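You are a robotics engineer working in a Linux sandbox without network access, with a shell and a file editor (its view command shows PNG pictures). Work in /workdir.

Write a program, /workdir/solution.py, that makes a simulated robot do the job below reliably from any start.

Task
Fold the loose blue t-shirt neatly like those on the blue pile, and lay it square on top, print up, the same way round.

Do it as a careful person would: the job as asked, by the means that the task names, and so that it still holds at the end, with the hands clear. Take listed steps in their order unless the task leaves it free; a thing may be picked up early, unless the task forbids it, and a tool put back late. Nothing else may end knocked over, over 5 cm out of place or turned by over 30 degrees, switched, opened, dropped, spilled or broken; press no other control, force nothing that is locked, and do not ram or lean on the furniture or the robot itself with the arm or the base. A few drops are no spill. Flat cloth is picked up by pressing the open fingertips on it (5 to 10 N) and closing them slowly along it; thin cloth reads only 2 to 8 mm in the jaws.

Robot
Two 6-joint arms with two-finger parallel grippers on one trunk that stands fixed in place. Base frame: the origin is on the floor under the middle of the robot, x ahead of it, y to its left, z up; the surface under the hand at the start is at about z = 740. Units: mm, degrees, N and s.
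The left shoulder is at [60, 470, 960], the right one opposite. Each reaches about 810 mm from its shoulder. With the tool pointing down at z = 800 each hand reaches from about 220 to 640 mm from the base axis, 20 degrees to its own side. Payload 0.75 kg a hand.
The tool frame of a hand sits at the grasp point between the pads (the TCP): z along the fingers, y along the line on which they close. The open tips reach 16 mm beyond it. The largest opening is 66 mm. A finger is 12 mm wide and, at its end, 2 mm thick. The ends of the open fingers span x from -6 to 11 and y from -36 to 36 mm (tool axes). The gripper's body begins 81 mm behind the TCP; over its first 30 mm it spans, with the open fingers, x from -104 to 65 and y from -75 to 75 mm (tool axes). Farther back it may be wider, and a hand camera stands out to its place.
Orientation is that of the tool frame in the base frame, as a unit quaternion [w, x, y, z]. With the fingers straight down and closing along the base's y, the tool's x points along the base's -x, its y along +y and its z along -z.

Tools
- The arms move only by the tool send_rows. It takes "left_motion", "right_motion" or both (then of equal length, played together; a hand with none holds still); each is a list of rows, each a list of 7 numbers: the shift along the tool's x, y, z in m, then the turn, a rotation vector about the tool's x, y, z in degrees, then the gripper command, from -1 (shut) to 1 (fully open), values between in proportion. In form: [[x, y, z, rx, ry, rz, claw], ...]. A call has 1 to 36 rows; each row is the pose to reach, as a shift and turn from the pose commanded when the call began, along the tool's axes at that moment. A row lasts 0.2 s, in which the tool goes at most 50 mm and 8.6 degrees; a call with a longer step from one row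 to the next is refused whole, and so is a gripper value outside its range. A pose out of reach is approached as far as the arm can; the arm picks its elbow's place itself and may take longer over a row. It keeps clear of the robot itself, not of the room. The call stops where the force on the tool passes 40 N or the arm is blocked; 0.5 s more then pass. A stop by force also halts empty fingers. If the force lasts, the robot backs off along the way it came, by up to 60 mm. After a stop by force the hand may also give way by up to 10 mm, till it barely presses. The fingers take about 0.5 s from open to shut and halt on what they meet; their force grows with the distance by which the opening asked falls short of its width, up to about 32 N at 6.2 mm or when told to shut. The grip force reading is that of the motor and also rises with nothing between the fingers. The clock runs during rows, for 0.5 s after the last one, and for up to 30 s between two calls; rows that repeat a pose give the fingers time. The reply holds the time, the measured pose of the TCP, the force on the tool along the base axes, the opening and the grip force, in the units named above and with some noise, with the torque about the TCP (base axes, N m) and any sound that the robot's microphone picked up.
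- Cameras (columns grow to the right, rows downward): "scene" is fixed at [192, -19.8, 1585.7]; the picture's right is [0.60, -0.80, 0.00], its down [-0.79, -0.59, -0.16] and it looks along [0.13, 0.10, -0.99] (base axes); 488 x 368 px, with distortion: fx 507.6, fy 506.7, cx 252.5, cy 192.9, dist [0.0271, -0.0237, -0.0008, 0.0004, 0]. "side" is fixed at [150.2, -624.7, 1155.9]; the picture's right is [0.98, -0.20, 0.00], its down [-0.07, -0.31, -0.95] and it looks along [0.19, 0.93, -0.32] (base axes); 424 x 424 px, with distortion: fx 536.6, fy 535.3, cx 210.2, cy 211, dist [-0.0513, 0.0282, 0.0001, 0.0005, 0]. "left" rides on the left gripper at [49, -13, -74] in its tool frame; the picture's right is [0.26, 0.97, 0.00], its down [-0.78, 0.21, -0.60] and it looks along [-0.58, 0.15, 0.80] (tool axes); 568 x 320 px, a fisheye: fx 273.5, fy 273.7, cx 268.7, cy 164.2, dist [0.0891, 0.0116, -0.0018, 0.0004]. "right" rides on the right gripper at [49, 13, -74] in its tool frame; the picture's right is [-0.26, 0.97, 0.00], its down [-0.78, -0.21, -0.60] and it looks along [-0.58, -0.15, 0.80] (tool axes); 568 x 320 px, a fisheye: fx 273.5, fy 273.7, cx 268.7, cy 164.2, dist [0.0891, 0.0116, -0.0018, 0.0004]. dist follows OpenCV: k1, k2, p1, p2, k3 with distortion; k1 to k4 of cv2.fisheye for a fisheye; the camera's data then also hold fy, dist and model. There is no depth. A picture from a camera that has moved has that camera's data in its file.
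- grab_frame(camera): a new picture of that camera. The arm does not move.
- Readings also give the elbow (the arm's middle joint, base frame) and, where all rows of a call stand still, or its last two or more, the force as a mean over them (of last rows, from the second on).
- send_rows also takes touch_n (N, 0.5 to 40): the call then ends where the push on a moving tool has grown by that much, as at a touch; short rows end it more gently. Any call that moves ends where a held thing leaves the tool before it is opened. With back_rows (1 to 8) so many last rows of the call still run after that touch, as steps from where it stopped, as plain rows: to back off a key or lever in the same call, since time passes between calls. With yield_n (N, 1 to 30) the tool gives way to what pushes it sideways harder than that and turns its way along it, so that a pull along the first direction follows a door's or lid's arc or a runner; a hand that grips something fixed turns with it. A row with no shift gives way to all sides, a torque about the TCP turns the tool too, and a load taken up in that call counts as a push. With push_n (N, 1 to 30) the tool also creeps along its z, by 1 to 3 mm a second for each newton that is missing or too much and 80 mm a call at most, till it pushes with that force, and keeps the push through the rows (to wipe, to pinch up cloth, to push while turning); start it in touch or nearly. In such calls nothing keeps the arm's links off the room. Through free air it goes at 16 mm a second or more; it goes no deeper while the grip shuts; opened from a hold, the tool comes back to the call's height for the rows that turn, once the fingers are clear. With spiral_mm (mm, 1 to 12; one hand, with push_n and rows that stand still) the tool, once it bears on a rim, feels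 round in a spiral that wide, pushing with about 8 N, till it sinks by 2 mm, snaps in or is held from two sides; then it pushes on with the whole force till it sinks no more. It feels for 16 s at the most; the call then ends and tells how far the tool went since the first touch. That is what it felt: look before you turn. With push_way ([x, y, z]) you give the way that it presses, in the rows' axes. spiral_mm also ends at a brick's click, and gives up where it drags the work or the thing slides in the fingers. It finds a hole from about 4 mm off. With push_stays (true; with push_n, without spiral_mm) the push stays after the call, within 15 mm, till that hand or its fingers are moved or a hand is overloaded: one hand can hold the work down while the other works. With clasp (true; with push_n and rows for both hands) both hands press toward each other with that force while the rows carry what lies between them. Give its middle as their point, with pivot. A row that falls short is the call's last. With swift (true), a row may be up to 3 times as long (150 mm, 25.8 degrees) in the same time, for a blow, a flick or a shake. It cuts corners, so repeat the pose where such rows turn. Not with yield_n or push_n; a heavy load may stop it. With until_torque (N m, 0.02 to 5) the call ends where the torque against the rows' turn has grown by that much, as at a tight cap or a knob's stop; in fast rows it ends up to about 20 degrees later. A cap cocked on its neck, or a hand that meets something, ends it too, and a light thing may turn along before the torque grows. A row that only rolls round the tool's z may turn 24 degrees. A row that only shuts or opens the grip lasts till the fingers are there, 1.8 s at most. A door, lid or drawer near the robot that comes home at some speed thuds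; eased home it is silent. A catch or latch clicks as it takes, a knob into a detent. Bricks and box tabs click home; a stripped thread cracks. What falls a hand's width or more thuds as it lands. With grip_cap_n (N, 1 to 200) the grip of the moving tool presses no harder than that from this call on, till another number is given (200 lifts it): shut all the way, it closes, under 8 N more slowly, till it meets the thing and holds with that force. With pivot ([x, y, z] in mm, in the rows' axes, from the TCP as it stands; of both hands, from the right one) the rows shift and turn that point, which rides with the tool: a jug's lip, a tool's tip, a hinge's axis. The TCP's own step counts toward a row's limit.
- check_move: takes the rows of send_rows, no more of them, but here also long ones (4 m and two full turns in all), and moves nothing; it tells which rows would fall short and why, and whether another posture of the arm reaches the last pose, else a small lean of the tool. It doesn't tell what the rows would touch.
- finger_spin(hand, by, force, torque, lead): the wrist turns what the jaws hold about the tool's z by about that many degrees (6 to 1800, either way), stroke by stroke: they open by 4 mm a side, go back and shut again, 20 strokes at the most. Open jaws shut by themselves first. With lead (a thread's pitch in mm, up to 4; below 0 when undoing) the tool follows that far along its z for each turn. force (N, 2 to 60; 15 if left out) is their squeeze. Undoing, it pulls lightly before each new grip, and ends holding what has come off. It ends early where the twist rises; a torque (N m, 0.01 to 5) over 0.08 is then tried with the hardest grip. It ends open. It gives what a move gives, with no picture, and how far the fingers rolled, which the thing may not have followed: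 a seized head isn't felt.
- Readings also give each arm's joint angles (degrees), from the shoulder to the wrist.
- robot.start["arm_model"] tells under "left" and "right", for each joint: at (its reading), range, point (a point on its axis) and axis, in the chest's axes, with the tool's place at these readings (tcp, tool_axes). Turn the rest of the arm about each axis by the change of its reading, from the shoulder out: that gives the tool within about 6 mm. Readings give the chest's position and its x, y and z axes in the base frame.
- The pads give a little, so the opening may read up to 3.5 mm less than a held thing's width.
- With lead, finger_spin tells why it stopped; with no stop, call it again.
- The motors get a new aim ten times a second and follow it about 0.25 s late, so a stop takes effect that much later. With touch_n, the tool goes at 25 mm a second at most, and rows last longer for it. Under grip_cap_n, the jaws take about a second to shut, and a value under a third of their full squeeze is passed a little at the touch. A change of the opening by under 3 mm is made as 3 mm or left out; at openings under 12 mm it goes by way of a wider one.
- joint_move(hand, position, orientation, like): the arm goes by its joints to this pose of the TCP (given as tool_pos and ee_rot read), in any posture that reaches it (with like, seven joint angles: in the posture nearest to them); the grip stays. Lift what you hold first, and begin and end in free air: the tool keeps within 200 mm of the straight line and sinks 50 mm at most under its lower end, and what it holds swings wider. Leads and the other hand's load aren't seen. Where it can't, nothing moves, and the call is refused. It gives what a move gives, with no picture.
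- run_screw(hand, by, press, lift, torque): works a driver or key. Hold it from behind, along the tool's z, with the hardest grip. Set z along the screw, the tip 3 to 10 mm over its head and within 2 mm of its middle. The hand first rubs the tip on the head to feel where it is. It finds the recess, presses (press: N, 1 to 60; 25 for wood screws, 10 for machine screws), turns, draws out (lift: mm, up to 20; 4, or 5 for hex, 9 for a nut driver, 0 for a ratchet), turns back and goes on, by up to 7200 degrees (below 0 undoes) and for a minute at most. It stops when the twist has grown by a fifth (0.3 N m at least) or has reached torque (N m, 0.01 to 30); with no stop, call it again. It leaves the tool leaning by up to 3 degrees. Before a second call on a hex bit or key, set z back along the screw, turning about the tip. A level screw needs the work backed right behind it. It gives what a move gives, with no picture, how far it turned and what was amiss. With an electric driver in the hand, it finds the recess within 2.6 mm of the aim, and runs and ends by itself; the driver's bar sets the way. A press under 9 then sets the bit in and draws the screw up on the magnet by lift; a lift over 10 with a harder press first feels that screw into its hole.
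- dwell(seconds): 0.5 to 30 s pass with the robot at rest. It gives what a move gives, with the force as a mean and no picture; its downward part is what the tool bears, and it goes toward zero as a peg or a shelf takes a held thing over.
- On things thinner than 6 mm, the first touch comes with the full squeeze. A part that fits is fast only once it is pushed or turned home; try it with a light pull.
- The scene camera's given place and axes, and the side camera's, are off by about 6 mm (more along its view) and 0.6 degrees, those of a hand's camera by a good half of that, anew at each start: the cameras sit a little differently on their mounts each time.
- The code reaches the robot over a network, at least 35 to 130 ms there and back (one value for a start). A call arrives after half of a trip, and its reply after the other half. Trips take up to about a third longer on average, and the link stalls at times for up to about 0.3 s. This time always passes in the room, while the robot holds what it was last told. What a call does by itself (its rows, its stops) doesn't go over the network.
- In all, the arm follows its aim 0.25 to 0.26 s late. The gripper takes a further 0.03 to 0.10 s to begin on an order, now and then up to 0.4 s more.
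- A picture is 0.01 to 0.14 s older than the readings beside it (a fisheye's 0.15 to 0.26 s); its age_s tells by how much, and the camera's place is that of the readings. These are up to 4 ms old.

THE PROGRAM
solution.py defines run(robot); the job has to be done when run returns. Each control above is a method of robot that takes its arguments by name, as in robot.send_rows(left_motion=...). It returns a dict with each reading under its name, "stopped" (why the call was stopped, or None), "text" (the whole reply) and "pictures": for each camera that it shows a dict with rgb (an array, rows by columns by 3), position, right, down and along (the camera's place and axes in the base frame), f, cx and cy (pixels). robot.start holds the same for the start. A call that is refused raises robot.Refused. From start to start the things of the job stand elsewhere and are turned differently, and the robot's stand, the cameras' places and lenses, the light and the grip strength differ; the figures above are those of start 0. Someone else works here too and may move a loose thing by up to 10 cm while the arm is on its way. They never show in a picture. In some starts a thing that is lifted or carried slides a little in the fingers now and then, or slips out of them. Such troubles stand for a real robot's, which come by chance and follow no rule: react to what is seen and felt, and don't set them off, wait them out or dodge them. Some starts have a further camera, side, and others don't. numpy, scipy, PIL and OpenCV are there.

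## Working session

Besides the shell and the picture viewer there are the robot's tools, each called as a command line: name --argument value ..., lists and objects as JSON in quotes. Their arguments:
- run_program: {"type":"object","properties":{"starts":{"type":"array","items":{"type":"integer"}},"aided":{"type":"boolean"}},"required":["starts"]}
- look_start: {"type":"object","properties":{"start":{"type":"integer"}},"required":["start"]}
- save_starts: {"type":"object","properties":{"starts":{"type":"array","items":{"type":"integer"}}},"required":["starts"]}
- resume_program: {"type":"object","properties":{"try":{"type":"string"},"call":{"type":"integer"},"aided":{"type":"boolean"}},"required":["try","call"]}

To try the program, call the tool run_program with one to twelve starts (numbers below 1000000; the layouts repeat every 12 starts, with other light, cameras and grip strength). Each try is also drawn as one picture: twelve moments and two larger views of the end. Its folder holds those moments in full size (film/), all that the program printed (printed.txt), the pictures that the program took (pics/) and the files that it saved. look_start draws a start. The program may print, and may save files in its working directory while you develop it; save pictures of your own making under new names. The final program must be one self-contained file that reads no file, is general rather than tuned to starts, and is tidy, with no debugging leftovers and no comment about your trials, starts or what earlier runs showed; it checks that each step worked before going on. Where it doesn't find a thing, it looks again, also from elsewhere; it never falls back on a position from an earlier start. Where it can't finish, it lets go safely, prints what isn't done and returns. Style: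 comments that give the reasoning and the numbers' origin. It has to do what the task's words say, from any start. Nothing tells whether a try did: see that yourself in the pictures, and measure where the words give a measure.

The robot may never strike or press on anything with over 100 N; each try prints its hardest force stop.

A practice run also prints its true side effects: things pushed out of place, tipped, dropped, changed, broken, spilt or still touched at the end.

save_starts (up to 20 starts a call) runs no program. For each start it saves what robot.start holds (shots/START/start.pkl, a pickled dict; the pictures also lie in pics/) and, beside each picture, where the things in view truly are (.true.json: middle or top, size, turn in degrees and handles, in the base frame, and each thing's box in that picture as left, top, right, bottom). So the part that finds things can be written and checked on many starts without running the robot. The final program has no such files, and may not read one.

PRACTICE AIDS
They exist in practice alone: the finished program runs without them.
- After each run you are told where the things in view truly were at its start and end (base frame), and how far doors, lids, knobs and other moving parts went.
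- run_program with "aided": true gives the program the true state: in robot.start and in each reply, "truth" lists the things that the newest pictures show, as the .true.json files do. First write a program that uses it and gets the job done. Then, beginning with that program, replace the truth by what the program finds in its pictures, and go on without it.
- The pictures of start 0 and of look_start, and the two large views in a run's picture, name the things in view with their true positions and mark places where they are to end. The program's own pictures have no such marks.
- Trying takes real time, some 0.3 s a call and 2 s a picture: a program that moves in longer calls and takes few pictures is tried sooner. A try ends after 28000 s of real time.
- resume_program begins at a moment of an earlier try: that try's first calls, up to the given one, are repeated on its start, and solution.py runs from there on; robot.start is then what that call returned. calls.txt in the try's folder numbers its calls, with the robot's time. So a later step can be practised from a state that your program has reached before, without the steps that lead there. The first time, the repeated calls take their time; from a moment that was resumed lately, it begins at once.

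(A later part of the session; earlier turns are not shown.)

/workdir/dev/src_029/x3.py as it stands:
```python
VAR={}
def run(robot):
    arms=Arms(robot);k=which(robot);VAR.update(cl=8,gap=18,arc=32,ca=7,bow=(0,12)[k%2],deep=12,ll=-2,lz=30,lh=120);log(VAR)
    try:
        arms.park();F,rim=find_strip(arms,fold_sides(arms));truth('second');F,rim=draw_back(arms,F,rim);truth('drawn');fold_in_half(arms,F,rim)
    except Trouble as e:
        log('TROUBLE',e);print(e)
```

View /workdir/m.png

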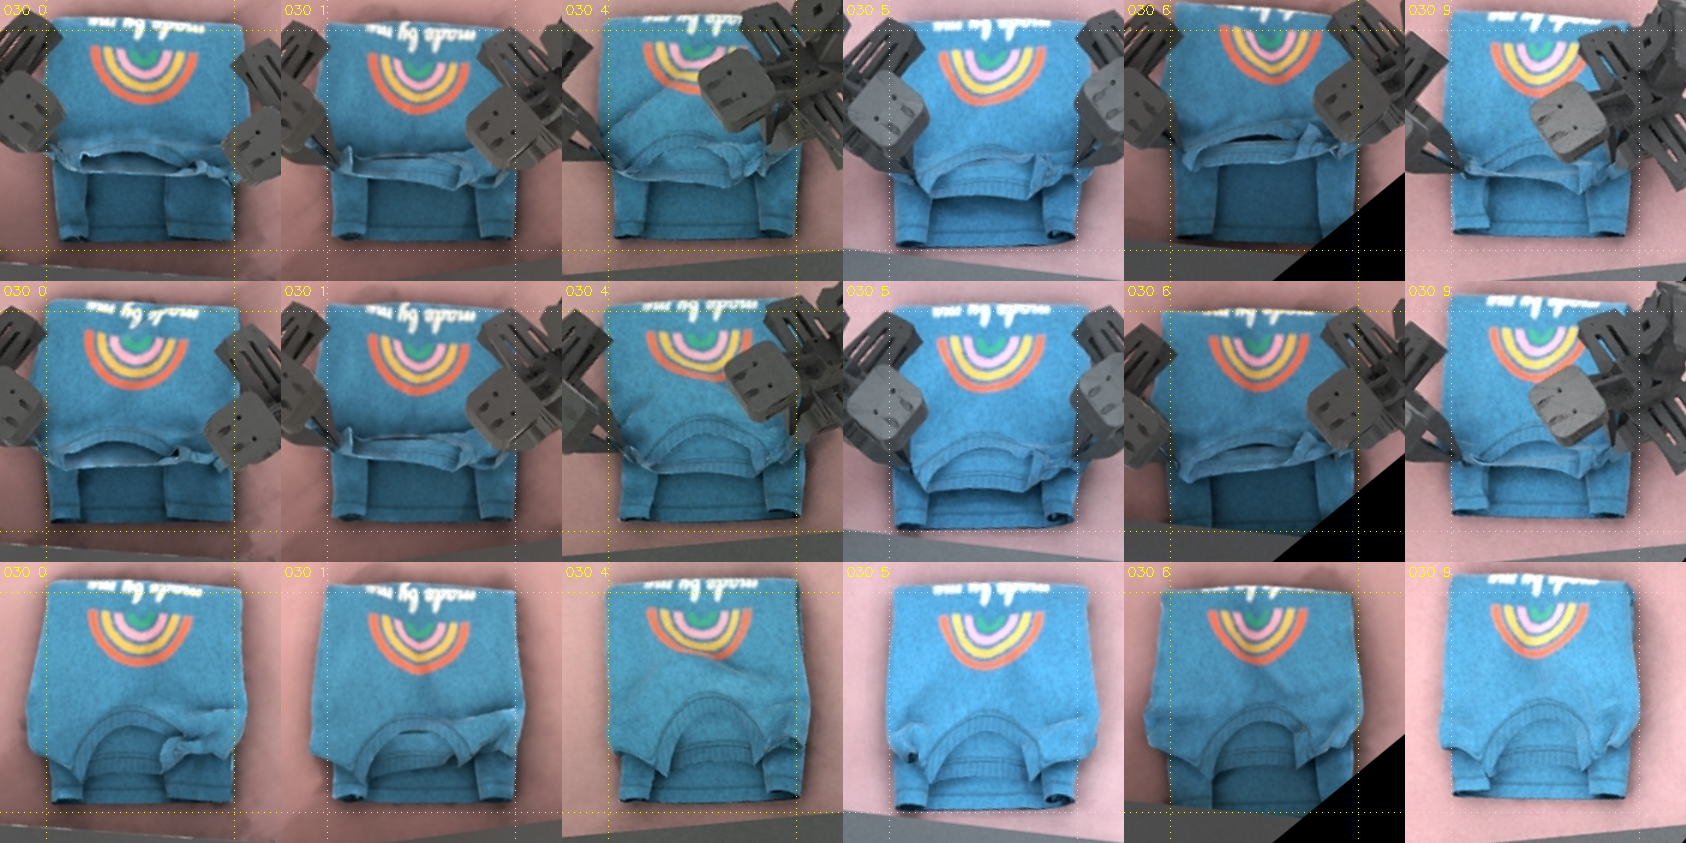

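```bash
cd /workdir && ls && wc -l src/*.py && cat src/a_base.py
```

```text
an2.py
an3.py
an4.py
cv.py
dev
f1.py
geo.py
hl.py
hv.py
k1.py
lg.sh
m.png
m1.png
mk.py
mm.py
mont.py
nv.py
ov.py
pics
pv.py
runs
shots
solution.py
src
start0
t1.py
tm.py
tv.py
tv2.py
zv.py
  196 src/a_base.py
  134 src/b_see.py
  126 src/c_grip.py
  218 src/d_fold.py
   18 src/dev.py
  103 src/e_lay.py
   24 src/p1.py
   34 src/x1.py
    8 src/x2.py
   10 src/x3.py
   35 src/x4.py
  906 total
import cv2
import numpy as np
from scipy import ndimage
from scipy.spatial.transform import Rotation as Rot

HANDS = ('left', 'right')
SIDE = {'left': 1, 'right': -1}
TABLE = 740.0
CLOTH = TABLE + 4       # top of the flat shirt: two layers of 2 mm


class Trouble(Exception):
    """A step did not work; the text says which."""


class Lost(Trouble):
    """The cloth has left the fingers."""


# ---------------------------------------------------------------- geometry

def unit(angle):
    return np.array([np.cos(np.radians(angle)), np.sin(np.radians(angle)), 0.0])


def bearing(v):
    return float(np.degrees(np.arctan2(v[1], v[0])))


class Frame:
    """Axes on the table: a runs along the heading, l to the left of it."""

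    def __init__(self, origin, heading):
        self.origin = np.array([origin[0], origin[1], 0.0])
        self.heading = float(heading)
        self.axes = np.array([unit(heading), unit(heading + 90), [0, 0, 1]])

    def __call__(self, a, l, z=0.0):
        return self.origin + np.stack(np.broadcast_arrays(a, l, z), -1) @ self.axes

    def local(self, points):
        return (np.asarray(points)[..., :2] - self.origin[:2]) @ self.axes[:2, :2].T

    def moved(self, a, l, turn=0.0):
        return Frame(self(a, l), self.heading + turn)

    def shifted(self, by):
        return Frame(self.origin[:2] + by[:2], self.heading)


# -------------------------------------------------------------------- arms

SHOULDER = {h: np.array([60.0, 470.0 * SIDE[h], 960.0]) for h in HANDS}
TIP = np.array([2.0, 0.0, 16.0])    # middle of the fingertips, tool axes
# Corners of the gripper's body, camera and fingers, tool axes.
HULL = np.array([(x, y, -81) for x in (-37, 25) for y in (-73, 73)]
                + [(61, y, z) for y in (-25, 25) for z in (-62, -86)] + [(-104, y, -81) for y in (-20, 20)]
                + [(x, y, -55) for x in (-25, 25) for y in (-37, 37)]
                + [(0, y, 16) for y in (-20, 20)], float)


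def posture(azimuth, tilt=0.0):
    """Fingers down, leaning by tilt toward azimuth and closing level across it."""
    return Rot.from_euler('ZY', [azimuth, 180 - tilt], degrees=True)


def tilt_of(rot):
    return np.degrees(np.arccos(np.clip(-rot.apply([0, 0, 1])[2], -1, 1)))


def in_reach(hand, tip, rot, spare=0.0):
    """The wrist lies 216 mm behind the tips, on two links of 303 mm.

    The shoulder joint ends with the upper arm 9 degrees above level; 2 more are kept.
    """
    wrist = tip - rot.apply([2, 0, 216]) - SHOULDER[hand]
    far = np.linalg.norm(wrist) + spare
    return far <= 594 and np.degrees(np.arccos(far / 606) + np.arcsin(wrist[2] / far)) >= 11


def reached(hand, tip, rot):
    """The pose nearest to this one that is in reach: it leans out first, then falls short.

    At 48 degrees the hand's camera comes down to the level of the tips.
    """
    out = bearing(tip - SHOULDER[hand])
    while not in_reach(hand, tip, rot):
        if tilt_of(rot) < 48:
            rot = Rot.from_rotvec(unit(out - 90) * np.radians(0.5)) * rot
        else:
            tip = tip - unit(out)
    return tip, rot


def level_posture(hand, tip, azimuth, least=0, spare=6):
    """Posture in which both fingertips meet the table at tip, or None if there is none."""
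    for tilt in range(least, 39, 2):
        if in_reach(hand, np.r_[tip[:2], TABLE - 10], posture(azimuth, tilt), spare):
            return posture(azimuth, tilt)
    return None


def plate_gap(tip, rot):
    """Room between the hand and the robot's base plate (x < 175, z < 830)."""
    points = tip + rot.apply(HULL - TIP)
    return np.maximum(points[:, 0] - 175, points[:, 2] - 830).min()


def pose(hand, tip, rot, opening=0):
    """The nearest pose that is in reach and keeps the 13 mm from the plate that the robot asks for."""
    for _ in range(3):
        while plate_gap(tip, rot) < 13:
            tip = tip + [1, 0, 0]
        tip, rot = reached(hand, tip, rot)
    return tip, rot, opening


def claw(opening):
    return -1.0 if opening <= 0 else min(1.0, opening / 33 - 1)


class Arms:
    """Moves the fingertips through absolute poses: (place, rotation, opening in mm)."""

    def __init__(self, robot):
        self.robot = robot
        self.last = robot.start
        self.goal = {h: (self.tip(h), self.rot(h), 66 if self.width(h) > 64 else 0 if self.width(h) < 12 else self.width(h)) for h in HANDS}

    def rot(self, hand):
        w, x, y, z = self.last[hand + '_ee_rot']
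        return Rot.from_quat([x, y, z, w])

    def tip(self, hand):
        return np.array(self.last[hand + '_tool_pos']) + self.rot(hand).apply(TIP)

    def lag(self, hand):
        """How far the soft arm rests from its command."""
        return self.tip(hand) - self.goal[hand][0]

    def width(self, hand):
        return self.last[hand + '_gripper_width']

    def press(self, hand):
        return self.last[hand + '_contact_force'][2]

    def picture(self, camera):
        reply = self.robot.grab_frame(camera=camera)
        dev_picture(reply)  #DEV
        return reply['pictures'][camera]

    def nudge(self, hand, by=(0, 0, 0), opening=None):
        tip, rot, old = self.goal[hand]
        return tip + by, rot, old if opening is None else opening

    def play(self, paths, **options):
        """Runs the hands' lists of poses together, cut into rows of lawful length."""
        count = max(len(path) for path in paths.values())
        rows, at = {h: [] for h in paths}, {h: self.goal[h] for h in paths}
        for i in range(count):
            to = {h: path[min(i, len(path) - 1)] for h, path in paths.items()}
            turns = {h: (to[h][1] * at[h][1].inv()).as_rotvec() for h in paths}
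            # The TCP lies 16 mm off the tips, so a row's 50 mm are cut to 46.
            parts = 1 + int(max(max(np.linalg.norm(to[h][0] - at[h][0]) / 46,
                                    np.degrees(np.linalg.norm(turns[h])) / 8.4) for h in paths))
            for h in paths:
                rows[h] += [(at[h][0] + (to[h][0] - at[h][0]) * u, Rot.from_rotvec(turns[h] * u) * at[h][1], to[h][2])
                            for u in np.arange(1, parts + 1) / parts]
            at = to
        for i in range(0, len(rows[next(iter(paths))]), 36):
            self.send({h: rows[h][i:i + 36] for h in paths}, options)

    def send(self, rows, options):
        motions = {}
        for h, poses in rows.items():
            tip0, rot0, _ = self.goal[h]
            back, tcp0 = rot0.inv(), tip0 - rot0.apply(TIP)
            motions[h + '_motion'] = [[*(back.apply(tip - rot.apply(TIP) - tcp0) / 1000).tolist(),
                                       *(back * rot).as_rotvec(degrees=True).tolist(), claw(opening)]
                                      for tip, rot, opening in poses]
        self.last = self.robot.send_rows(**motions, **options)
        for h, poses in rows.items():
            self.goal[h] = poses[-1]
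        if 'out of reach' in self.last['text']: log('SHORT', [l for l in self.last['text'].split('\n') if 'out of reach' in l], {h: (p[-1][0].round(), tilt_of(p[-1][1]).round(), self.lag(h).round()) for h, p in rows.items()})  #DEV
        for h in rows:
            # After a stop, or a pose out of reach, the next call starts from where the hand is.
            if self.last['stopped'] or ('out of reach' in self.last['text'] and np.linalg.norm(self.lag(h)) > 20):
                self.goal[h] = (self.tip(h), self.rot(h), self.goal[h][2])
        if self.last['stopped']:
            raise Trouble('a move was stopped: ' + self.last['stopped'])

    def park(self, hands=HANDS):
        """High up and aside, out of the scene camera's view of the shirt."""
        self.play({h: [(np.array([300.0, 540.0 * SIDE[h], 995.0]), posture(-50 * SIDE[h]), self.goal[h][2])]
                   for h in hands})
```

```bash
cd /workdir && cat src/b_see.py src/c_grip.py
```

```text
# ------------------------------------------------------------------ seeing

def mirrored(half):
    return np.array(half + [(a, -l) for a, l in half[::-1]], float)


# Outline of the flat shirt from the middle of its hem, as the cameras measure it: hem corner,
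# armpit, the cuff's two ends, shoulder, collar, neck.
SHIRT = mirrored([(0, 166.5), (262, 166), (250, 203), (344, 253), (405, 138), (436, 68), (448, 53),
                  (437, 25), (434, 0)])


def project(picture, points):
    """Columns and rows of base-frame points, by OpenCV's two lens models."""
    rays = points - np.asarray(picture['position'])
    x, y, z = (rays @ np.asarray(picture[axis]) for axis in ('right', 'down', 'along'))
    k = np.asarray(picture.get('dist', [0] * 5), float)
    if picture.get('model') == 'fisheye':
        r = np.hypot(x, y) + 1e-9
        t = np.arctan2(r, z)
        scale = t * np.polyval([k[3], k[2], k[1], k[0], 1], t * t) / r
        u, v, seen = x * scale, y * scale, t < 1.35
    else:
        x, y = x / np.maximum(z, 1), y / np.maximum(z, 1)
        r2 = x * x + y * y
        scale = np.polyval([k[4], k[1], k[0], 1], r2)
        u = x * scale + 2 * k[2] * x * y + k[3] * (r2 + 2 * x * x)
        v = y * scale + k[2] * (r2 + 2 * y * y) + 2 * k[3] * x * y
        seen = (z > 1) & (r2 < 1.2)
    return (np.where(seen, picture['cx'] + picture['f'] * u, -1e4).astype('f4'),
            np.where(seen, picture['cy'] + picture.get('fy', picture['f']) * v, -1e4).astype('f4'))


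def evidence(picture):
    """+1 for blue cloth with its print, -1 for the table, 0 for the grey robot, which may hide either.

    Red against green tells the three apart in any light, in shadow too.
    """
    image = cv2.GaussianBlur(np.ascontiguousarray(picture['rgb'], 'f4'), (0, 0), 0.9)
    red, green = image[..., 0], image[..., 1]
    warmth = (red - green) / (red + green + 10)
    blue = ndimage.binary_opening(warmth < -0.11, np.ones((3, 3)))
    # The white lettering counts too, where it runs over the edge of a fold.
    letters = (warmth < 0.02) & (green > 130) & ndimage.binary_dilation(blue, iterations=4)
    table = np.maximum(np.clip((warmth - 0.03) / 0.03, 0, 1), green > 170)
    return np.where(ndimage.binary_fill_holes(blue | letters & (red > 120)), 1, -table).astype('f4')


def plan_view(picture, image, frame, z, size, step):
    """image as it lies on the level z, within size of the frame's origin; rows run along a."""
    ticks = np.arange(-size, size + step / 2, step)
    a, l = np.meshgrid(ticks, ticks, indexing='ij')
    return cv2.remap(image, *project(picture, frame(a, l, z)), cv2.INTER_LINEAR), a, l


def match(picture, outline, frame, at, size, reach, turns, step, z=TABLE + 2, focus=None, skip=0):
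    """The frame, up to reach away and turned about the point at, in which outline fits best.

    Also gives the share of the evidence that agrees (1 is all). With focus, what lies within
    that distance of at counts most. skip names a side (1 is the left) that is left out.
    """
    size, reach = round(size / step) * step, round(reach / step) * step
    middle = frame.moved(*at)
    seen, a, l = plan_view(picture, evidence(picture), middle, z, size, step)
    if focus:
        seen *= np.exp(-(a * a + l * l) / (2 * focus ** 2)).astype('f4')
    seen[skip * (l + at[1]) > 60] = 0
    # Without both cloth and table in view there is no edge to go by.
    if min(seen.clip(0, 1).sum(), -seen.clip(-1, 0).sum()) < 0.03 * np.abs(seen).sum() + 1:
        return frame, 0.0
    cells, best = round(2 * (size + reach) / step) + 1, None
    for turn in turns:
        corners = (Frame((0, 0), turn)(*(outline - at).T)[:, 1::-1] + size + reach) / step
        shape = cv2.fillPoly(np.zeros((cells, cells), 'u1'), [np.round(corners * 16).astype('i4')], 1, cv2.LINE_8, 4)
        score = cv2.matchTemplate(shape.astype('f4') * 2 - 1, seen, cv2.TM_CCORR) / np.abs(seen).sum()
        shifts = reach - np.arange(len(score)) * step
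        # Along a straight edge all shifts fit alike, so the smallest is preferred.
        merit = score - 0.01 * (shifts[:, None] ** 2 + shifts ** 2) / reach ** 2 - (3e-5 * turn ** 2 if focus else 0)
        i, j = np.unravel_index(merit.argmax(), merit.shape)
        if best is None or merit[i, j] > best[0]:
            best = merit[i, j], float(score[i, j]), middle.moved(shifts[i], shifts[j], turn)
    return best[2].moved(-at[0], -at[1]), best[1]


def find_shirt(arms):
    picture = arms.picture('scene')
    frame, _ = match(picture, SHIRT, Frame((220, 0), 0), (225, 0), 330, 200, range(-45, 46, 5), 6)
    frame, fit = match(picture, SHIRT, frame, (225, 0), 290, 15, np.arange(-4, 4.1, 0.5), 1.5)
    log('shirt', frame.origin[:2].round(), frame.heading, round(fit, 2))  #DEV
    if fit < 0.8:
        raise Trouble('the flat shirt was not found')
    return frame


def silhouette(arms, frame, at, z=TABLE + 8):
    """Points round the piece of cloth that lies at the given place, from the scene camera."""
    picture = arms.picture('scene')
    middle = frame.moved(*at)
    # Folded edges are round and stand out most about 8 mm over the table.
    seen, _, _ = plan_view(picture, evidence(picture), middle, z, 380, 1)
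    pieces, _ = ndimage.label(seen > 0)
    near = pieces[330:430, 330:430]
    if not near.any():
        raise Trouble('the shirt is not where it was laid')
    piece = (pieces == np.bincount(near[near > 0]).argmax()).astype('u1')
    rim = max(cv2.findContours(piece, cv2.RETR_EXTERNAL, cv2.CHAIN_APPROX_NONE)[0], key=len)[:, 0] - 380.0
    return middle(rim[:, 1], rim[:, 0])[:, :2]


def edge_beyond(picture, frame, span, lanes, z=TABLE + 8):
    """Where, within span, the cloth ends along each lane l. Lanes in which an arm hides that are left out."""
    steps = np.arange(*span)
    seen = cv2.remap(evidence(picture), *project(picture, frame(steps, lanes[:, None], z)), cv2.INTER_LINEAR)
    # The end is the first cloth with bare table right behind it.
    table = ndimage.minimum_filter1d(seen < -0.3, 8, axis=1)
    ends = (seen[:, :-10] > 0) & (seen[:, 1:-9] <= 0) & table[:, 10:]
    clear = ends.any(axis=1)
    return lanes[clear], steps[ends.argmax(axis=1)[clear]] + 0.5


def line_through(xs, ys, ends, wish):
    """The best line's values at the two ends. Where too little shows, it is taken to lie as wished."""
    share = (xs - ends[0]) / (ends[1] - ends[0])
    return np.linalg.lstsq(np.r_[np.c_[1 - share, share], 0.5 * np.eye(2)], np.r_[ys, 0.5 * wish], rcond=None)[0]


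def side_at(rim, side, a, span=25):
    """How far the rim (in a frame's axes) lies to that side of the axis, round a."""
    near = rim[(abs(rim[:, 0] - a) < span) & (side * rim[:, 1] > 0)]
    if len(near) < span:
        raise Trouble('an edge of the shirt is missing')
    return float(np.median(side * near[:, 1]))


# ---------------------------------------------------------------- gripping

class Spot:
    """A place at the cloth's edge, and how a hand stands over it.

    The joints' readings are off by a centimetre or two at the tips, differently in each posture.
    The hand's camera shares that error, so a close-up of the spot gives the frame in which this
    hand, in this posture, truly meets it.

    The jaws close across the outline at its point edge, one finger bite millimetres on the cloth.
    The tips meet something at the height top, and the outline lies at the height z.
    """

    def __init__(self, hand, outline, frame, edge, azimuth, opening, bite, top=CLOTH, z=TABLE + 2, least=0):
        self.hand, self.outline, self.frame, self.edge = hand, outline, frame, np.array(edge, float)
        self.azimuth, self.opening, self.top, self.z, self.least = azimuth, opening, top, z, least
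        across = unit(azimuth + 90)[:2]
        self.inward = across * np.sign(across @ (outline.mean(axis=0) - self.edge))
        self.at = self.edge + (bite - opening / 2) * self.inward
        self.rot, self.lag, self.rise, self.got = None, np.zeros(3), 0.0, None

    def place(self, z=0.0):
        return self.frame(*self.at, z)

    def stand(self, spare=4):
        """Chooses the posture. Far out, the hand turns toward its arm's line, along which it can lean."""
        if self.rot is not None and in_reach(self.hand, self.place(TABLE - 10), self.rot):
            return
        wish = self.frame.heading + self.azimuth
        toward = np.sign(bearing(self.place() - SHOULDER[self.hand]) - wish)
        options = [(turn, level_posture(self.hand, self.place(), wish + toward * turn, self.least, spare))
                   for turn in range(0, 36, 5)]
        options = [(turn + tilt_of(rot), turn, rot) for turn, rot in options if rot is not None]
        if not options:
            raise Trouble('a place to grip is out of reach')
        _, turn, self.rot = min(options, key=lambda option: option[0])
        self.azimuth += toward * turn

    def above(self, heights):
        self.stand()
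        return [pose(self.hand, self.place(self.top + self.rise + up) - self.lag, self.rot, self.opening)
                for up in heights]

    def look(self, arms):
        """Moves the frame to where the hand's camera sees the outline. Gives how far that was."""
        frame, fit = match(arms.picture(self.hand), self.outline, self.frame, self.edge, 80, 36,
                           range(-12, 13, 2), 1, z=self.z + self.rise, focus=40)
        shift = frame(*self.edge) - self.frame(*self.edge)
        log('  look', self.hand, shift[:2].round(), round(frame.heading - self.frame.heading), round(fit, 2), 'lag', arms.lag(self.hand).round(), 'tilt', tilt_of(self.rot).round(), 'az', self.azimuth, 'rise', round(self.rise))  #DEV
        if fit < 0.7:
            raise Trouble('the cloth is not where it was seen')
        self.frame = self.frame.shifted(shift)
        return np.linalg.norm(shift)


def press_down(arms, hands, force):
    """Lowers the hands until they read that force; the arm gives about 1 mm for each newton."""
    for _ in range(6):
        short = {h: force - arms.press(h) for h in hands}
        short = {h: n for h, n in short.items() if (n > 1.5 or arms.lag(h)[2] < 8) and arms.lag(h)[2] < 18}
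        if not short:
            return
        arms.play({h: [pose(h, *arms.nudge(h, (0, 0, -np.clip(1.1 * n, 3, 7))))] for h, n in short.items()})


def touch(arms, spots, force, within, approach):
    """Sets the open tips on the spots, by the hands' cameras.

    The camera looks at a slant, so a wrong height puts the cloth in a wrong place. The look from
    above is therefore checked by one taken in touch, where the height is known.
    """
    arms.play({s.hand: s.above(approach) for s in spots})
    for s in spots:
        s.look(arms)
        # Pressing makes the tips skid about 2 mm away from the shoulder.
        s.lag = arms.lag(s.hand) * [1, 1, 0] + 2 * unit(bearing(s.place() - SHOULDER[s.hand]))
    for slack in (1, 1.3, 2, 3):
        arms.play({s.hand: s.above((22, 12, 3, -7)) for s in spots})
        press_down(arms, [s.hand for s in spots], force)
        show(arms, 'down', [s.hand for s in spots])  #DEV
        again = []
        for s in spots:
            s.rise, s.lag = arms.tip(s.hand)[2] - s.top, arms.lag(s.hand) * [1, 1, 0]
            s.look(arms)
            miss = (s.above([0])[0][0] - arms.goal[s.hand][0])[:2]
            log('  miss', s.hand, miss.round())  #DEV
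            if np.linalg.norm(miss) > within * slack:
                again.append(s)
        spots = again
        if not spots:
            return
        arms.play({s.hand: [pose(s.hand, *arms.nudge(s.hand, (0, 0, 38)))] for s in spots})
    raise Trouble('the cloth could not be aimed at')


def pinch(arms, spots, within=6, thinnest=1.0, give=0):
    """Presses the open tips on the spots and shuts them; a hand that got nothing tries again."""
    approach = (90, 50, 24)
    for force in (12, 14, 16):      # as read; some of it is the joints' friction
        touch(arms, spots, force, within, approach)
        got = {s.hand: s.frame.local(arms.tip(s.hand)) for s in spots}
        try:
            arms.play({s.hand: [arms.nudge(s.hand, give * s.inward @ s.frame.axes[:2], 0)] for s in spots}, grip_cap_n=25)
            if give: arms.play({s.hand: [arms.goal[s.hand]] * 4 for s in spots})
        except Trouble:
            log('STOP in shut')  #DEV
            # A fingertip has snagged, and the stop has halted the fingers: begin again.
            arms.play({s.hand: [arms.nudge(s.hand, (0, 0, up), s.opening) for up in (0, 0, 30)] for s in spots})
            continue
        show(arms, 'shut', got)  #DEV
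        for s in spots:
            s.got = got[s.hand]
        # Empty jaws read 0; one fold of this cloth reads more than 1 mm.
        spots, approach = [s for s in spots if arms.width(s.hand) < thinnest], (24,)
        if not spots:
            return
        log('MISS', [s.hand for s in spots])  #DEV
        arms.play({s.hand: [arms.nudge(s.hand, (0, 0, up), s.opening) for up in (0, 38)] for s in spots})
        for s in spots:
            s.at = s.at + 4 * s.inward
    raise Trouble('the cloth could not be pinched')


def let_go(arms, hands, opening=30):
    arms.play({h: [pose(h, *arms.nudge(h, (0, 0, up), opening)) for up in (0, 20, 50, 90)] for h in hands})
```

```bash
cd /workdir && cat src/d_fold.py
```

```text
# ----------------------------------------------------------------- folding

# The shirts on the pile are 189 mm wide and 229 mm long. Half of this one is 218 mm long.
HALF_WIDTH, FOLDED_LENGTH = 92, 220
SHOULDER_AT = 424       # from the hem to where a side fold meets the shoulder


def hand_on(side):
    return 'left' if side > 0 else 'right'


def locate(arms, outline, frame, reach=60, skip=0):
    """Where the shirt, with this outline, has got to from frame."""
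    picture = arms.picture('scene')
    frame, _ = match(picture, outline, frame, (225, 0), 290, reach, range(-16, 17, 2), 3, skip=skip)
    frame, fit = match(picture, outline, frame, (225, 0), 290, 6, np.arange(-2, 2.1, 0.5), 1.5, skip=skip)
    log('locate', frame.origin[:2].round(), round(frame.heading, 1), round(fit, 2))  #DEV
    if fit < 0.85:
        raise Trouble('the shirt does not lie as it should')
    return frame, picture


def dragged(frame, held, pull, spread):
    """Where cloth gets to when its point held is pulled along: a plate with even friction.

    The middle of its weight lies 240 mm from the hem, and the weight a mean of spread from there.
    """
    for _ in range(6):
        arm, step = frame(*held) - frame(240, 0), pull / 6
        turn = np.degrees(np.cross(arm, step)[2] / (spread ** 2 + arm @ arm))
        frame = Frame(frame(*held) + step, frame.heading + turn).moved(-held[0], -held[1])
    return frame


def drag(arms, hand, pull, turn):
    tip, rot, _ = arms.goal[hand]
    arms.play({hand: [pose(hand, tip + pull * u, Rot.from_euler('z', turn * u, degrees=True) * rot)
                      for u in np.linspace(0, 1, 3 + int(np.linalg.norm(pull) / 15))]})


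def mirror(point, line):
    """Where point gets to by a fold along the line through two points."""
    across = unit(bearing(line[1] - line[0]) + 90)[:2]
    return point - 2 * across * (across @ (point - line[0]))


def side_fold(widths, side):
    return np.c_[(0, SHOULDER_AT), side * widths]


def fold_side(arms, frame, outline, side, widths, centre):
    """Turns one side over the back by its cuff; the rest of that side follows like a page.

    widths are those to be left at the hem and at the shoulder. With centre, the shirt is first
    pulled by that cuff to the middle between the arms.
    """
    hand = hand_on(side)
    # Across the cuff, one finger 11 mm off the cloth and one 23 mm on it. More stays curled up.
    cuff = Spot(hand, SHIRT, frame, (315, 237.5 * side), 28 * side, 34, 23)
    pinch(arms, [cuff])
    held, offset = cuff.got + 17 * cuff.inward, cuff.frame.origin - frame.origin
    arms.play({hand: [pose(hand, cuff.frame(*cuff.got, CLOTH + cuff.rise + 10), cuff.rot)]})
    pull = np.array([0, -frame(SHOULDER_AT, 0)[1] / 1.1, 0])    # the shirt turns a little as it comes
    if centre and side * pull[1] > 15:
        log('pull', pull.round())  #DEV
        goal = dragged(frame, held, pull, 155)
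        drag(arms, hand, pull, goal.heading - frame.heading)
        frame, _ = locate(arms, outline, goal)
        truth('pulled')  #DEV

    # The cloth needs 14 mm to turn up into the jaws. A low arc rolls the fold right down to the hem.
    start, begun = arms.goal[hand][0], bearing(arms.goal[hand][1].apply([-1, 0, 0]))
    end = mirror(held, side_fold(widths, side)) + (VAR['ca'], (14 + VAR['cl']) * side)
    end = frame(*end, CLOTH + cuff.rise + VAR['gap'] + 4 * centre) + offset
    arms.play({hand: [pose(hand, start + (end - start) * (1 - np.cos(u * np.pi)) / 2
                           + np.sin(u * np.pi) * (VAR['bow'] * frame.axes[0] + [0, 0, VAR['arc']]),
                           posture(begun + (frame.heading - 28 * side - begun) * u))
                      for u in np.linspace(0, 1, 17)]})

    # A fold can be drawn in but not pushed out, so it is laid wide and then drawn in by sight.
    for tries in range(3):
        show(arms, 'end', [hand])  #DEV
        frame, picture = locate(arms, outline, frame, 30, side)
        truth('hold%d' % centre)  #DEV
        a, width = edge_beyond(picture, frame.moved(0, 0, 90 * side), (50, 220), -side * np.arange(20, 400))
        lies = line_through(-side * a, width, (0, SHOULDER_AT), widths)
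        pull = mirror(held, side_fold(np.minimum(lies, widths), side)) - mirror(held, side_fold(lies, side))
        log('  lies', lies.round(), 'wish', np.round(widths), 'pull', pull.round(), [(int(-side * a[i]), int(width[i])) for i in range(0, len(a), 50)])  #DEV
        if (lies - widths).max() < 6 or tries == 2:
            break
        drag(arms, hand, pull @ frame.axes[:2] * min(1, 25 / np.linalg.norm(pull)), 0)
    let_go(arms, [hand], 34)
    arms.park([hand])
    return frame


def fold_sides(arms):
    frame = find_shirt(arms)
    # A hand reaches across the shirt only if it lies toward that hand's side.
    side = 1 if frame(330, 0)[1] > 0 else -1
    frame = fold_side(arms, frame, SHIRT, side, np.full(2, HALF_WIDTH), False)

    frame, _ = locate(arms, SHIRT, frame, skip=side)
    rim = frame.local(silhouette(arms, frame, (225, 0)))
    first = np.array([side_at(rim, side, a) for a in (40, 190, 360)])
    log('first', first.round())  #DEV
    truth('first')  #DEV
    outline = np.array([(0, first[0]), (190, first[1]), (SHOULDER_AT, first[2]), *SHIRT[5:]]) * [1, side]
    widths = np.clip(2 * HALF_WIDTH - first[[0, 2]], HALF_WIDTH - 6, HALF_WIDTH + 4)
    return fold_side(arms, frame, outline, -side, widths, True)


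def find_strip(arms, frame):
    """The frame of the shirt with both sides folded (origin at the middle of the hem), and its rim."""
    points = silhouette(arms, frame, (225, 0))
    for _ in range(2):
        rim = frame.local(points)
        near, far = [(side_at(rim, 1, a) - side_at(rim, -1, a)) / 2 for a in (70, 360)]
        frame = frame.moved(70, near, bearing((290, far - near))).moved(-70, 0)
        rim = frame.local(points)
        frame = frame.moved(np.median(rim[(abs(rim[:, 1]) < 60) & (rim[:, 0] < 200), 0]), 0)
    rim = frame.local(points)
    log('strip', frame.origin[:2].round(), round(frame.heading, 1), 'len', rim[:, 0].max().round(),  #DEV
        'w', [round(side_at(rim, 1, a) + side_at(rim, -1, a)) for a in (35, 120, 220, 300, 380)], 'off', round(off_station(frame, 0), 1))  #DEV
    return frame, rim


def off_station(frame, spare):
    """By how many millimetres the strip misses the place where both hands can fold it in half.

    Leaning as far as it may, a hand reaches 705 mm from its shoulder, of which 15 are kept for
    its error. At the hem it must keep off the base plate.
    """
    far = max(np.linalg.norm((frame(410, 80 * SIDE[h]) - SHOULDER[h])[:2]) for h in HANDS) - 690
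    near = 175 - min(frame(0, l)[0] for l in (-80, 80))
    return np.linalg.norm(np.maximum([far + spare, near + spare, 3 * (abs(frame.heading) - 9) + spare], 0))


def draw_back(arms, frame, rim):
    """Pulls the strip by a corner of the hem until its far end is in reach. Pushed cloth would buckle."""
    for _ in range(3):
        if off_station(frame, 0) < 2:
            break
        plans = [(side, length * unit(frame.heading + side * slant)) for side in (1, -1)
                 for length in range(10, 130, 5) for slant in range(90, 201, 10)]
        side, pull = min(plans, key=lambda plan: off_station(dragged(frame, (35, 80 * plan[0]), plan[1], 125), 9)
                         + 0.1 * np.linalg.norm(plan[1]))
        goal, width = dragged(frame, (35, 80 * side), pull, 125), side_at(rim, side, 35)
        log('pull', side, pull.round(), 'to', goal.origin.round(), round(goal.heading))  #DEV
        corner = Spot(hand_on(side), rim, frame, (35, width * side), -180 * side, 36, 24, z=TABLE + 6, least=16)
        pinch(arms, [corner], within=9)
        arms.play({corner.hand: [pose(corner.hand, corner.frame(*corner.got, CLOTH + corner.rise + 10), corner.rot)]})
        drag(arms, corner.hand, pull, goal.heading - frame.heading)
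        let_go(arms, [corner.hand], 36)
        arms.park([corner.hand])
        frame, rim = find_strip(arms, goal)
    return frame, rim


def overlap(arms, frame, rim, corners):
    """How far each held corner has still to go toward the hem, and how far the two lie to the left."""
    picture, lanes = arms.picture('scene'), np.arange(-75, 76)
    truth('land')  #DEV
    # The whole shirt may have slid, so the hem is measured too. The round fold is widest 15 mm up.
    _, hem = edge_beyond(picture, frame.moved(0, 0, 180), (-45, 40), lanes, TABLE + 4)
    hem = -np.median(hem) if len(hem) > 20 else 10
    l, fold = edge_beyond(picture, frame, (hem + 196, hem + 290), lanes, TABLE + 15)
    lengths = line_through(l, fold - hem, (40, -40), np.full(2, FOLDED_LENGTH))

    # Each hand's camera shows how far inside the lower layer's edge its tips are.
    inside = []
    for s in corners:
        side, tip = SIDE[s.hand], frame.local(arms.tip(s.hand))
        _, edge = edge_beyond(arms.picture(s.hand), frame.moved(0, 0, 90 * side), (45, 150),
                              -side * (tip[0] + np.arange(-35, 20)), TABLE + 5)
        taken = side_at(rim, side, 385) - side * s.got[1]
        inside.append(np.median(edge) - side * tip[1] - taken if len(edge) > 5 else 25)
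        log('  inside', s.hand, len(edge), round(inside[-1]), 'taken', round(taken), 'tip', tip.round())  #DEV
    log('  fold', lengths.round(1), len(l), 'hem', hem, 'aside', round((inside[1] - inside[0]) / 2, 1))  #DEV
    return np.clip(2 * (lengths - FOLDED_LENGTH), 0, 30), np.clip((inside[1] - inside[0]) / 2, -15, 15)


def fold_in_half(arms, frame, rim):
    """Lays the collar end over the hem, by both shoulder corners, which brings the print up."""
    corners = []
    for side in (1, -1):
        diagonal = unit(45 * side)[:2]
        corner = rim[np.argmax(rim @ diagonal)]
        corners.append(Spot(hand_on(side), rim, frame, corner, -45 * side, 44, VAR['deep'], z=TABLE + 7))
    log('corners', [s.edge.round() for s in corners])  #DEV
    # The thick corner curls up round a pressing finger, which blurs the look taken in touch.
    pinch(arms, corners, within=13, thinnest=1.8, give=VAR['give'])

    wish, paths = np.array([(FOLDED_LENGTH, -80), (FOLDED_LENGTH, 80)]), {}
    for s in corners:
        side, paths[s.hand] = SIDE[s.hand], []
        # The bend and the turn up into the jaws take 20 mm, and 14 more are left to be drawn in by sight.
        start = s.frame(*s.got, CLOTH + s.rise + 12)
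        end = frame(*(mirror(s.got, wish) + (48, VAR['ll'] * side)), CLOTH + VAR['lz'])
        for u in np.linspace(0, 1, 25):
            tip = start + (end - start) * (1 - np.cos(u * np.pi)) / 2 + np.sin(u * np.pi) * np.array([0, -4 * side, VAR['lh']])
            # Each hand turns as its corner does, and lands leaning inward, which keeps the two apart.
            k = np.clip((u - 0.1) / 0.7, 0, 1)
            tilt = tilt_of(s.rot) * (1 - k) + 34 * k + 8 * np.sin(k * np.pi)
            paths[s.hand].append(pose(s.hand, tip, posture(frame.heading + s.azimuth * (1 - k) - 128 * side * k, tilt)))
    arms.play(paths)

    for tries in range(3):
        show(arms, 'land')  #DEV
        ahead, aside = overlap(arms, frame, rim, corners)
        if (ahead.max() < 5 and abs(aside) < 3.5) or tries == 2:
            break
        arms.play({h: [pose(h, *arms.nudge(h, np.array([-by, -aside]) @ frame.axes[:2] * u)) for u in (0.3, 0.7, 1)]
                   for h, by in zip(HANDS, ahead)})
    let_go(arms, HANDS, 34)
    arms.play({h: [pose(h, frame(120, SIDE[h] * 170, CLOTH + 170), posture(frame.heading - 110 * SIDE[h], 36), 34)] for h in HANDS})
    arms.park()
```

```bash
cd /workdir && cat src/e_lay.py src/x3.py src/dev.py mk.py
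```

```text
# ------------------------------------------------------------------ laying

# The frame of a folded shirt has its origin in the middle of the fold and heads for the collar.
FOLDED = mirrored([(0, 94.5), (229, 94.5)])
CAMERA = np.array([47.0, -13.0, -90.0])     # the left hand's camera from its tips, tool axes


def find_packet(arms, frame):
    """The frame and the rim of the folded shirt, which lies about in this frame."""
    picture = arms.picture('scene')
    outline = FOLDED * [FOLDED_LENGTH / 229, 1]
    frame, _ = match(picture, outline, frame, (110, 0), 200, 120, range(-30, 31, 3), 4, z=TABLE + 14)
    frame, fit = match(picture, outline, frame, (110, 0), 160, 8, np.arange(-3, 3.1, 0.5), 1, z=TABLE + 14)
    if fit < 0.85:
        raise Trouble('the folded shirt was not found')
    rim = frame.local(silhouette(arms, frame, (110, 0), TABLE + 14))
    frame = frame.moved(np.median(rim[(abs(rim[:, 1]) < 60) & (rim[:, 0] < 100), 0]), 0)
    log('packet', frame.origin[:2].round(), frame.heading, round(fit, 2), np.ptp(rim, axis=0).round())  #DEV
    return frame, outline


def look_down(arms, place):
    """A picture from straight above this place; the camera looks down when the hand leans by 45 degrees."""
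    rot = posture(90, -45)
    arms.play({'left': [pose('left', np.r_[place[:2], 1130] - rot.apply(CAMERA), rot, 66)]})
    return arms.picture('left')


def find_pile(arms):
    """The frame of the pile's top shirt, to within the few centimetres that a hand's camera is off."""
    top = TABLE + 62
    for place in ((380, 460), (380, 660), (560, 460), (560, 660), (380, 280)):
        for _ in range(3):
            picture = look_down(arms, place)
            frame, fit = match(picture, FOLDED, Frame(place, 0).moved(-115, 0), (115, 0), 260, 180, range(-90, 90, 6), 6, z=top)
            log('pile?', place, frame(115, 0)[:2].round(), frame.heading, round(fit, 2))  #DEV
            if fit < 0.6 or np.linalg.norm(frame(115, 0)[:2] - place) < 45:
                break
            place = frame(115, 0)[:2]
        frame, fit = match(picture, FOLDED, frame, (115, 0), 170, 12, np.arange(-6, 6.1), 1.5, z=top)
        log('pile', frame(115, 0)[:2].round(), frame.heading, round(fit, 2))  #DEV
        if fit > 0.8:
            return frame, top
    raise Trouble('the pile was not found')


def sight(arms, spot, approach):
    """Hovers over the spot until its place, as this hand reads it, has settled."""
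    for _ in range(3):
        arms.play({spot.hand: spot.above(approach)})
        if spot.look(arms) < 14:
            break
        approach = approach[-1:]
    return spot.frame(*spot.edge)


def survey_pile(arms, frame, top):
    """The pile's frame as the left hand reads it in the posture in which it lays the shirt down."""
    corners = []
    for a, approach in ((229, (120, 70, 30)), (0, (45, 30))):
        spot = Spot('left', FOLDED, frame, (a, 94.5), 90, 66, 45, top, top)
        spot.at[1] -= 5
        corners.append(sight(arms, spot, approach))
        frame = spot.frame
    log('survey', np.round(corners)[:, :2].tolist(), np.linalg.norm(corners[0] - corners[1]).round(), round(bearing(corners[0] - corners[1]), 1))  #DEV
    arms.play({'left': spot.above([90])})
    return Frame(corners[1], bearing(corners[0] - corners[1])).moved(0, -94.5)


def take_packet(arms, frame, outline):
    """Pinches the middle of the fold. Off the middle the shirt would trail askew, so a corner is sighted first."""
    corner = Spot('left', outline, frame, (0, -94.5), -270, 44, 26, TABLE + 20, TABLE + 12)
    corner.at[1] += 14
    sight(arms, corner, (110, 60, 30))
    fold = Spot('left', outline, corner.frame, (0, 0), corner.azimuth, 44, VAR['fb'], TABLE + 10, TABLE + 12)
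    pinch(arms, [fold], within=7)
    log('got', fold.got.round(), (fold.frame.origin - frame.origin).round())  #DEV
    return fold


def tow(arms, fold, pile, top):
    ell, low = VAR['ell'], TABLE + 25
    begun = fold.frame.heading + fold.azimuth + 90
    start = fold.frame(ell + fold.got[0], fold.got[1])
    turn, arrive = pile(229 + ell + 20, 0), min(90, pile.heading + 90)
    u = np.linspace(0, 1, 30)[:, None]
    axle = ((1 - u) ** 3 * start + 3 * u * (1 - u) ** 2 * (start + 260 * unit(begun))
            + 3 * u ** 2 * (1 - u) * (turn - 330 * unit(arrive)) + u ** 3 * turn)
    headings = [bearing(step) for step in np.gradient(axle, axis=0)]
    path = [pose('left', at + ell * unit(h) + [0, 0, low], posture(h - 90)) for at, h in zip(axle, headings)]
    def mark(t): show(arms, t, ['left']); arms.picture('left'); truth(t)  #DEV
    arms.play({'left': path[:10]}); arms.picture('scene'); mark('tow1')
    arms.play({'left': path[10:]}); mark('tow2')
    arms.play({'left': [pose('left', turn + ell * unit(h) + [0, 0, low], posture(h - 90))
                        for h in np.linspace(headings[-1], pile.heading + 180, 15)]}); mark('pivot')
    climb = [(247, -5), (241, 25), (229, 55), (205, 65), (180, 62), (155, 55), (130, 46), (100, 36), (70, 29), (40, 24), (20, 21), (8, 18)]
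    path = [pose('left', pile(a, 0, top + up), posture(pile.heading + 90)) for a, up in climb]
    arms.play({'left': path[:6]}); mark('climb')
    arms.play({'left': path[6:]}); mark('laid')
    let_go(arms, ['left'], 34)
    look_down(arms, pile(115, 0)); truth('end')
VAR={}
def run(robot):
    arms=Arms(robot);k=which(robot);VAR.update(cl=8,gap=18,arc=32,ca=7,bow=0,deep=37,give=(0,8)[k%2],ll=0,lz=30,lh=120,fb=27,ell=165);log(VAR)
    try:
        arms.park();F,rim=find_strip(arms,fold_sides(arms));truth('second');F,rim=draw_back(arms,F,rim);truth('drawn');fold_in_half(arms,F,rim)
        W,outline=find_packet(arms,F.moved(228,0,180));truth('half')
        P,top=find_pile(arms);P=survey_pile(arms,P,top)
        tow(arms,take_packet(arms,W,outline),P,top)
    except Trouble as e:
        log('TROUBLE',e);print(e)

def log(*a):
    with open('log.txt','a') as f: print(*a,file=f)
def show(arms,tag,hs=HANDS):
    l=arms.last
    log(tag,'t',l['time_s'],*[f"| {h[0]} {arms.goal[h][0].round(0)} e{arms.lag(h).round(0)} F{np.round(l[h+'_contact_force'])} w{l[h+'_gripper_width']}" for h in hs])
TRUTH={};N=[0]
def dev_picture(rep):
    N[0]+='scene' in rep['pictures']
    for t in rep.get('truth',[]):
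        if t['name']=='blue t-shirt':TRUTH['shirt']=t
        elif t['centre'][2]>785:TRUTH['pile']=t
def truth(tag):
    log('MARK',tag,N[0])
    if 'pile' in TRUTH and tag in('pivot','climb','laid','end','end2'):log('PILE',tag,TRUTH['pile']['centre'],TRUTH['pile']['yaw']+90)
    if 'shirt' in TRUTH:log('TRUTH',tag,{k:(np.round(v).astype(int).tolist()) for k,v in TRUTH['shirt'].items() if k in('corners','top_z','own_corners','neck')})
def which(robot):
    p=np.array(robot.start['left_tool_pos']);return KEYS[min(KEYS,key=lambda k:np.linalg.norm(p-k))]
import sys,pickle,glob,os
keys={tuple(pickle.load(open(f,'rb'))['left_tool_pos']):int(f.split('/')[1]) for f in glob.glob('shots/*/start.pkl')}
fs=sorted(glob.glob('src/[a-z]_*.py'))
src=''.join(open(f).read() for f in fs)
if sys.argv[1:]==['final']:
    src=''.join(l for l in src.splitlines(True) if '#DEV' not in l)
else:
    src+=open('src/dev.py').read()+f"KEYS={keys!r}\n"+''.join(open('src/'+a+'.py').read()+'\n' for a in sys.argv[1:])
open('solution.py','w').write(src);compile(src,'s','exec')
```

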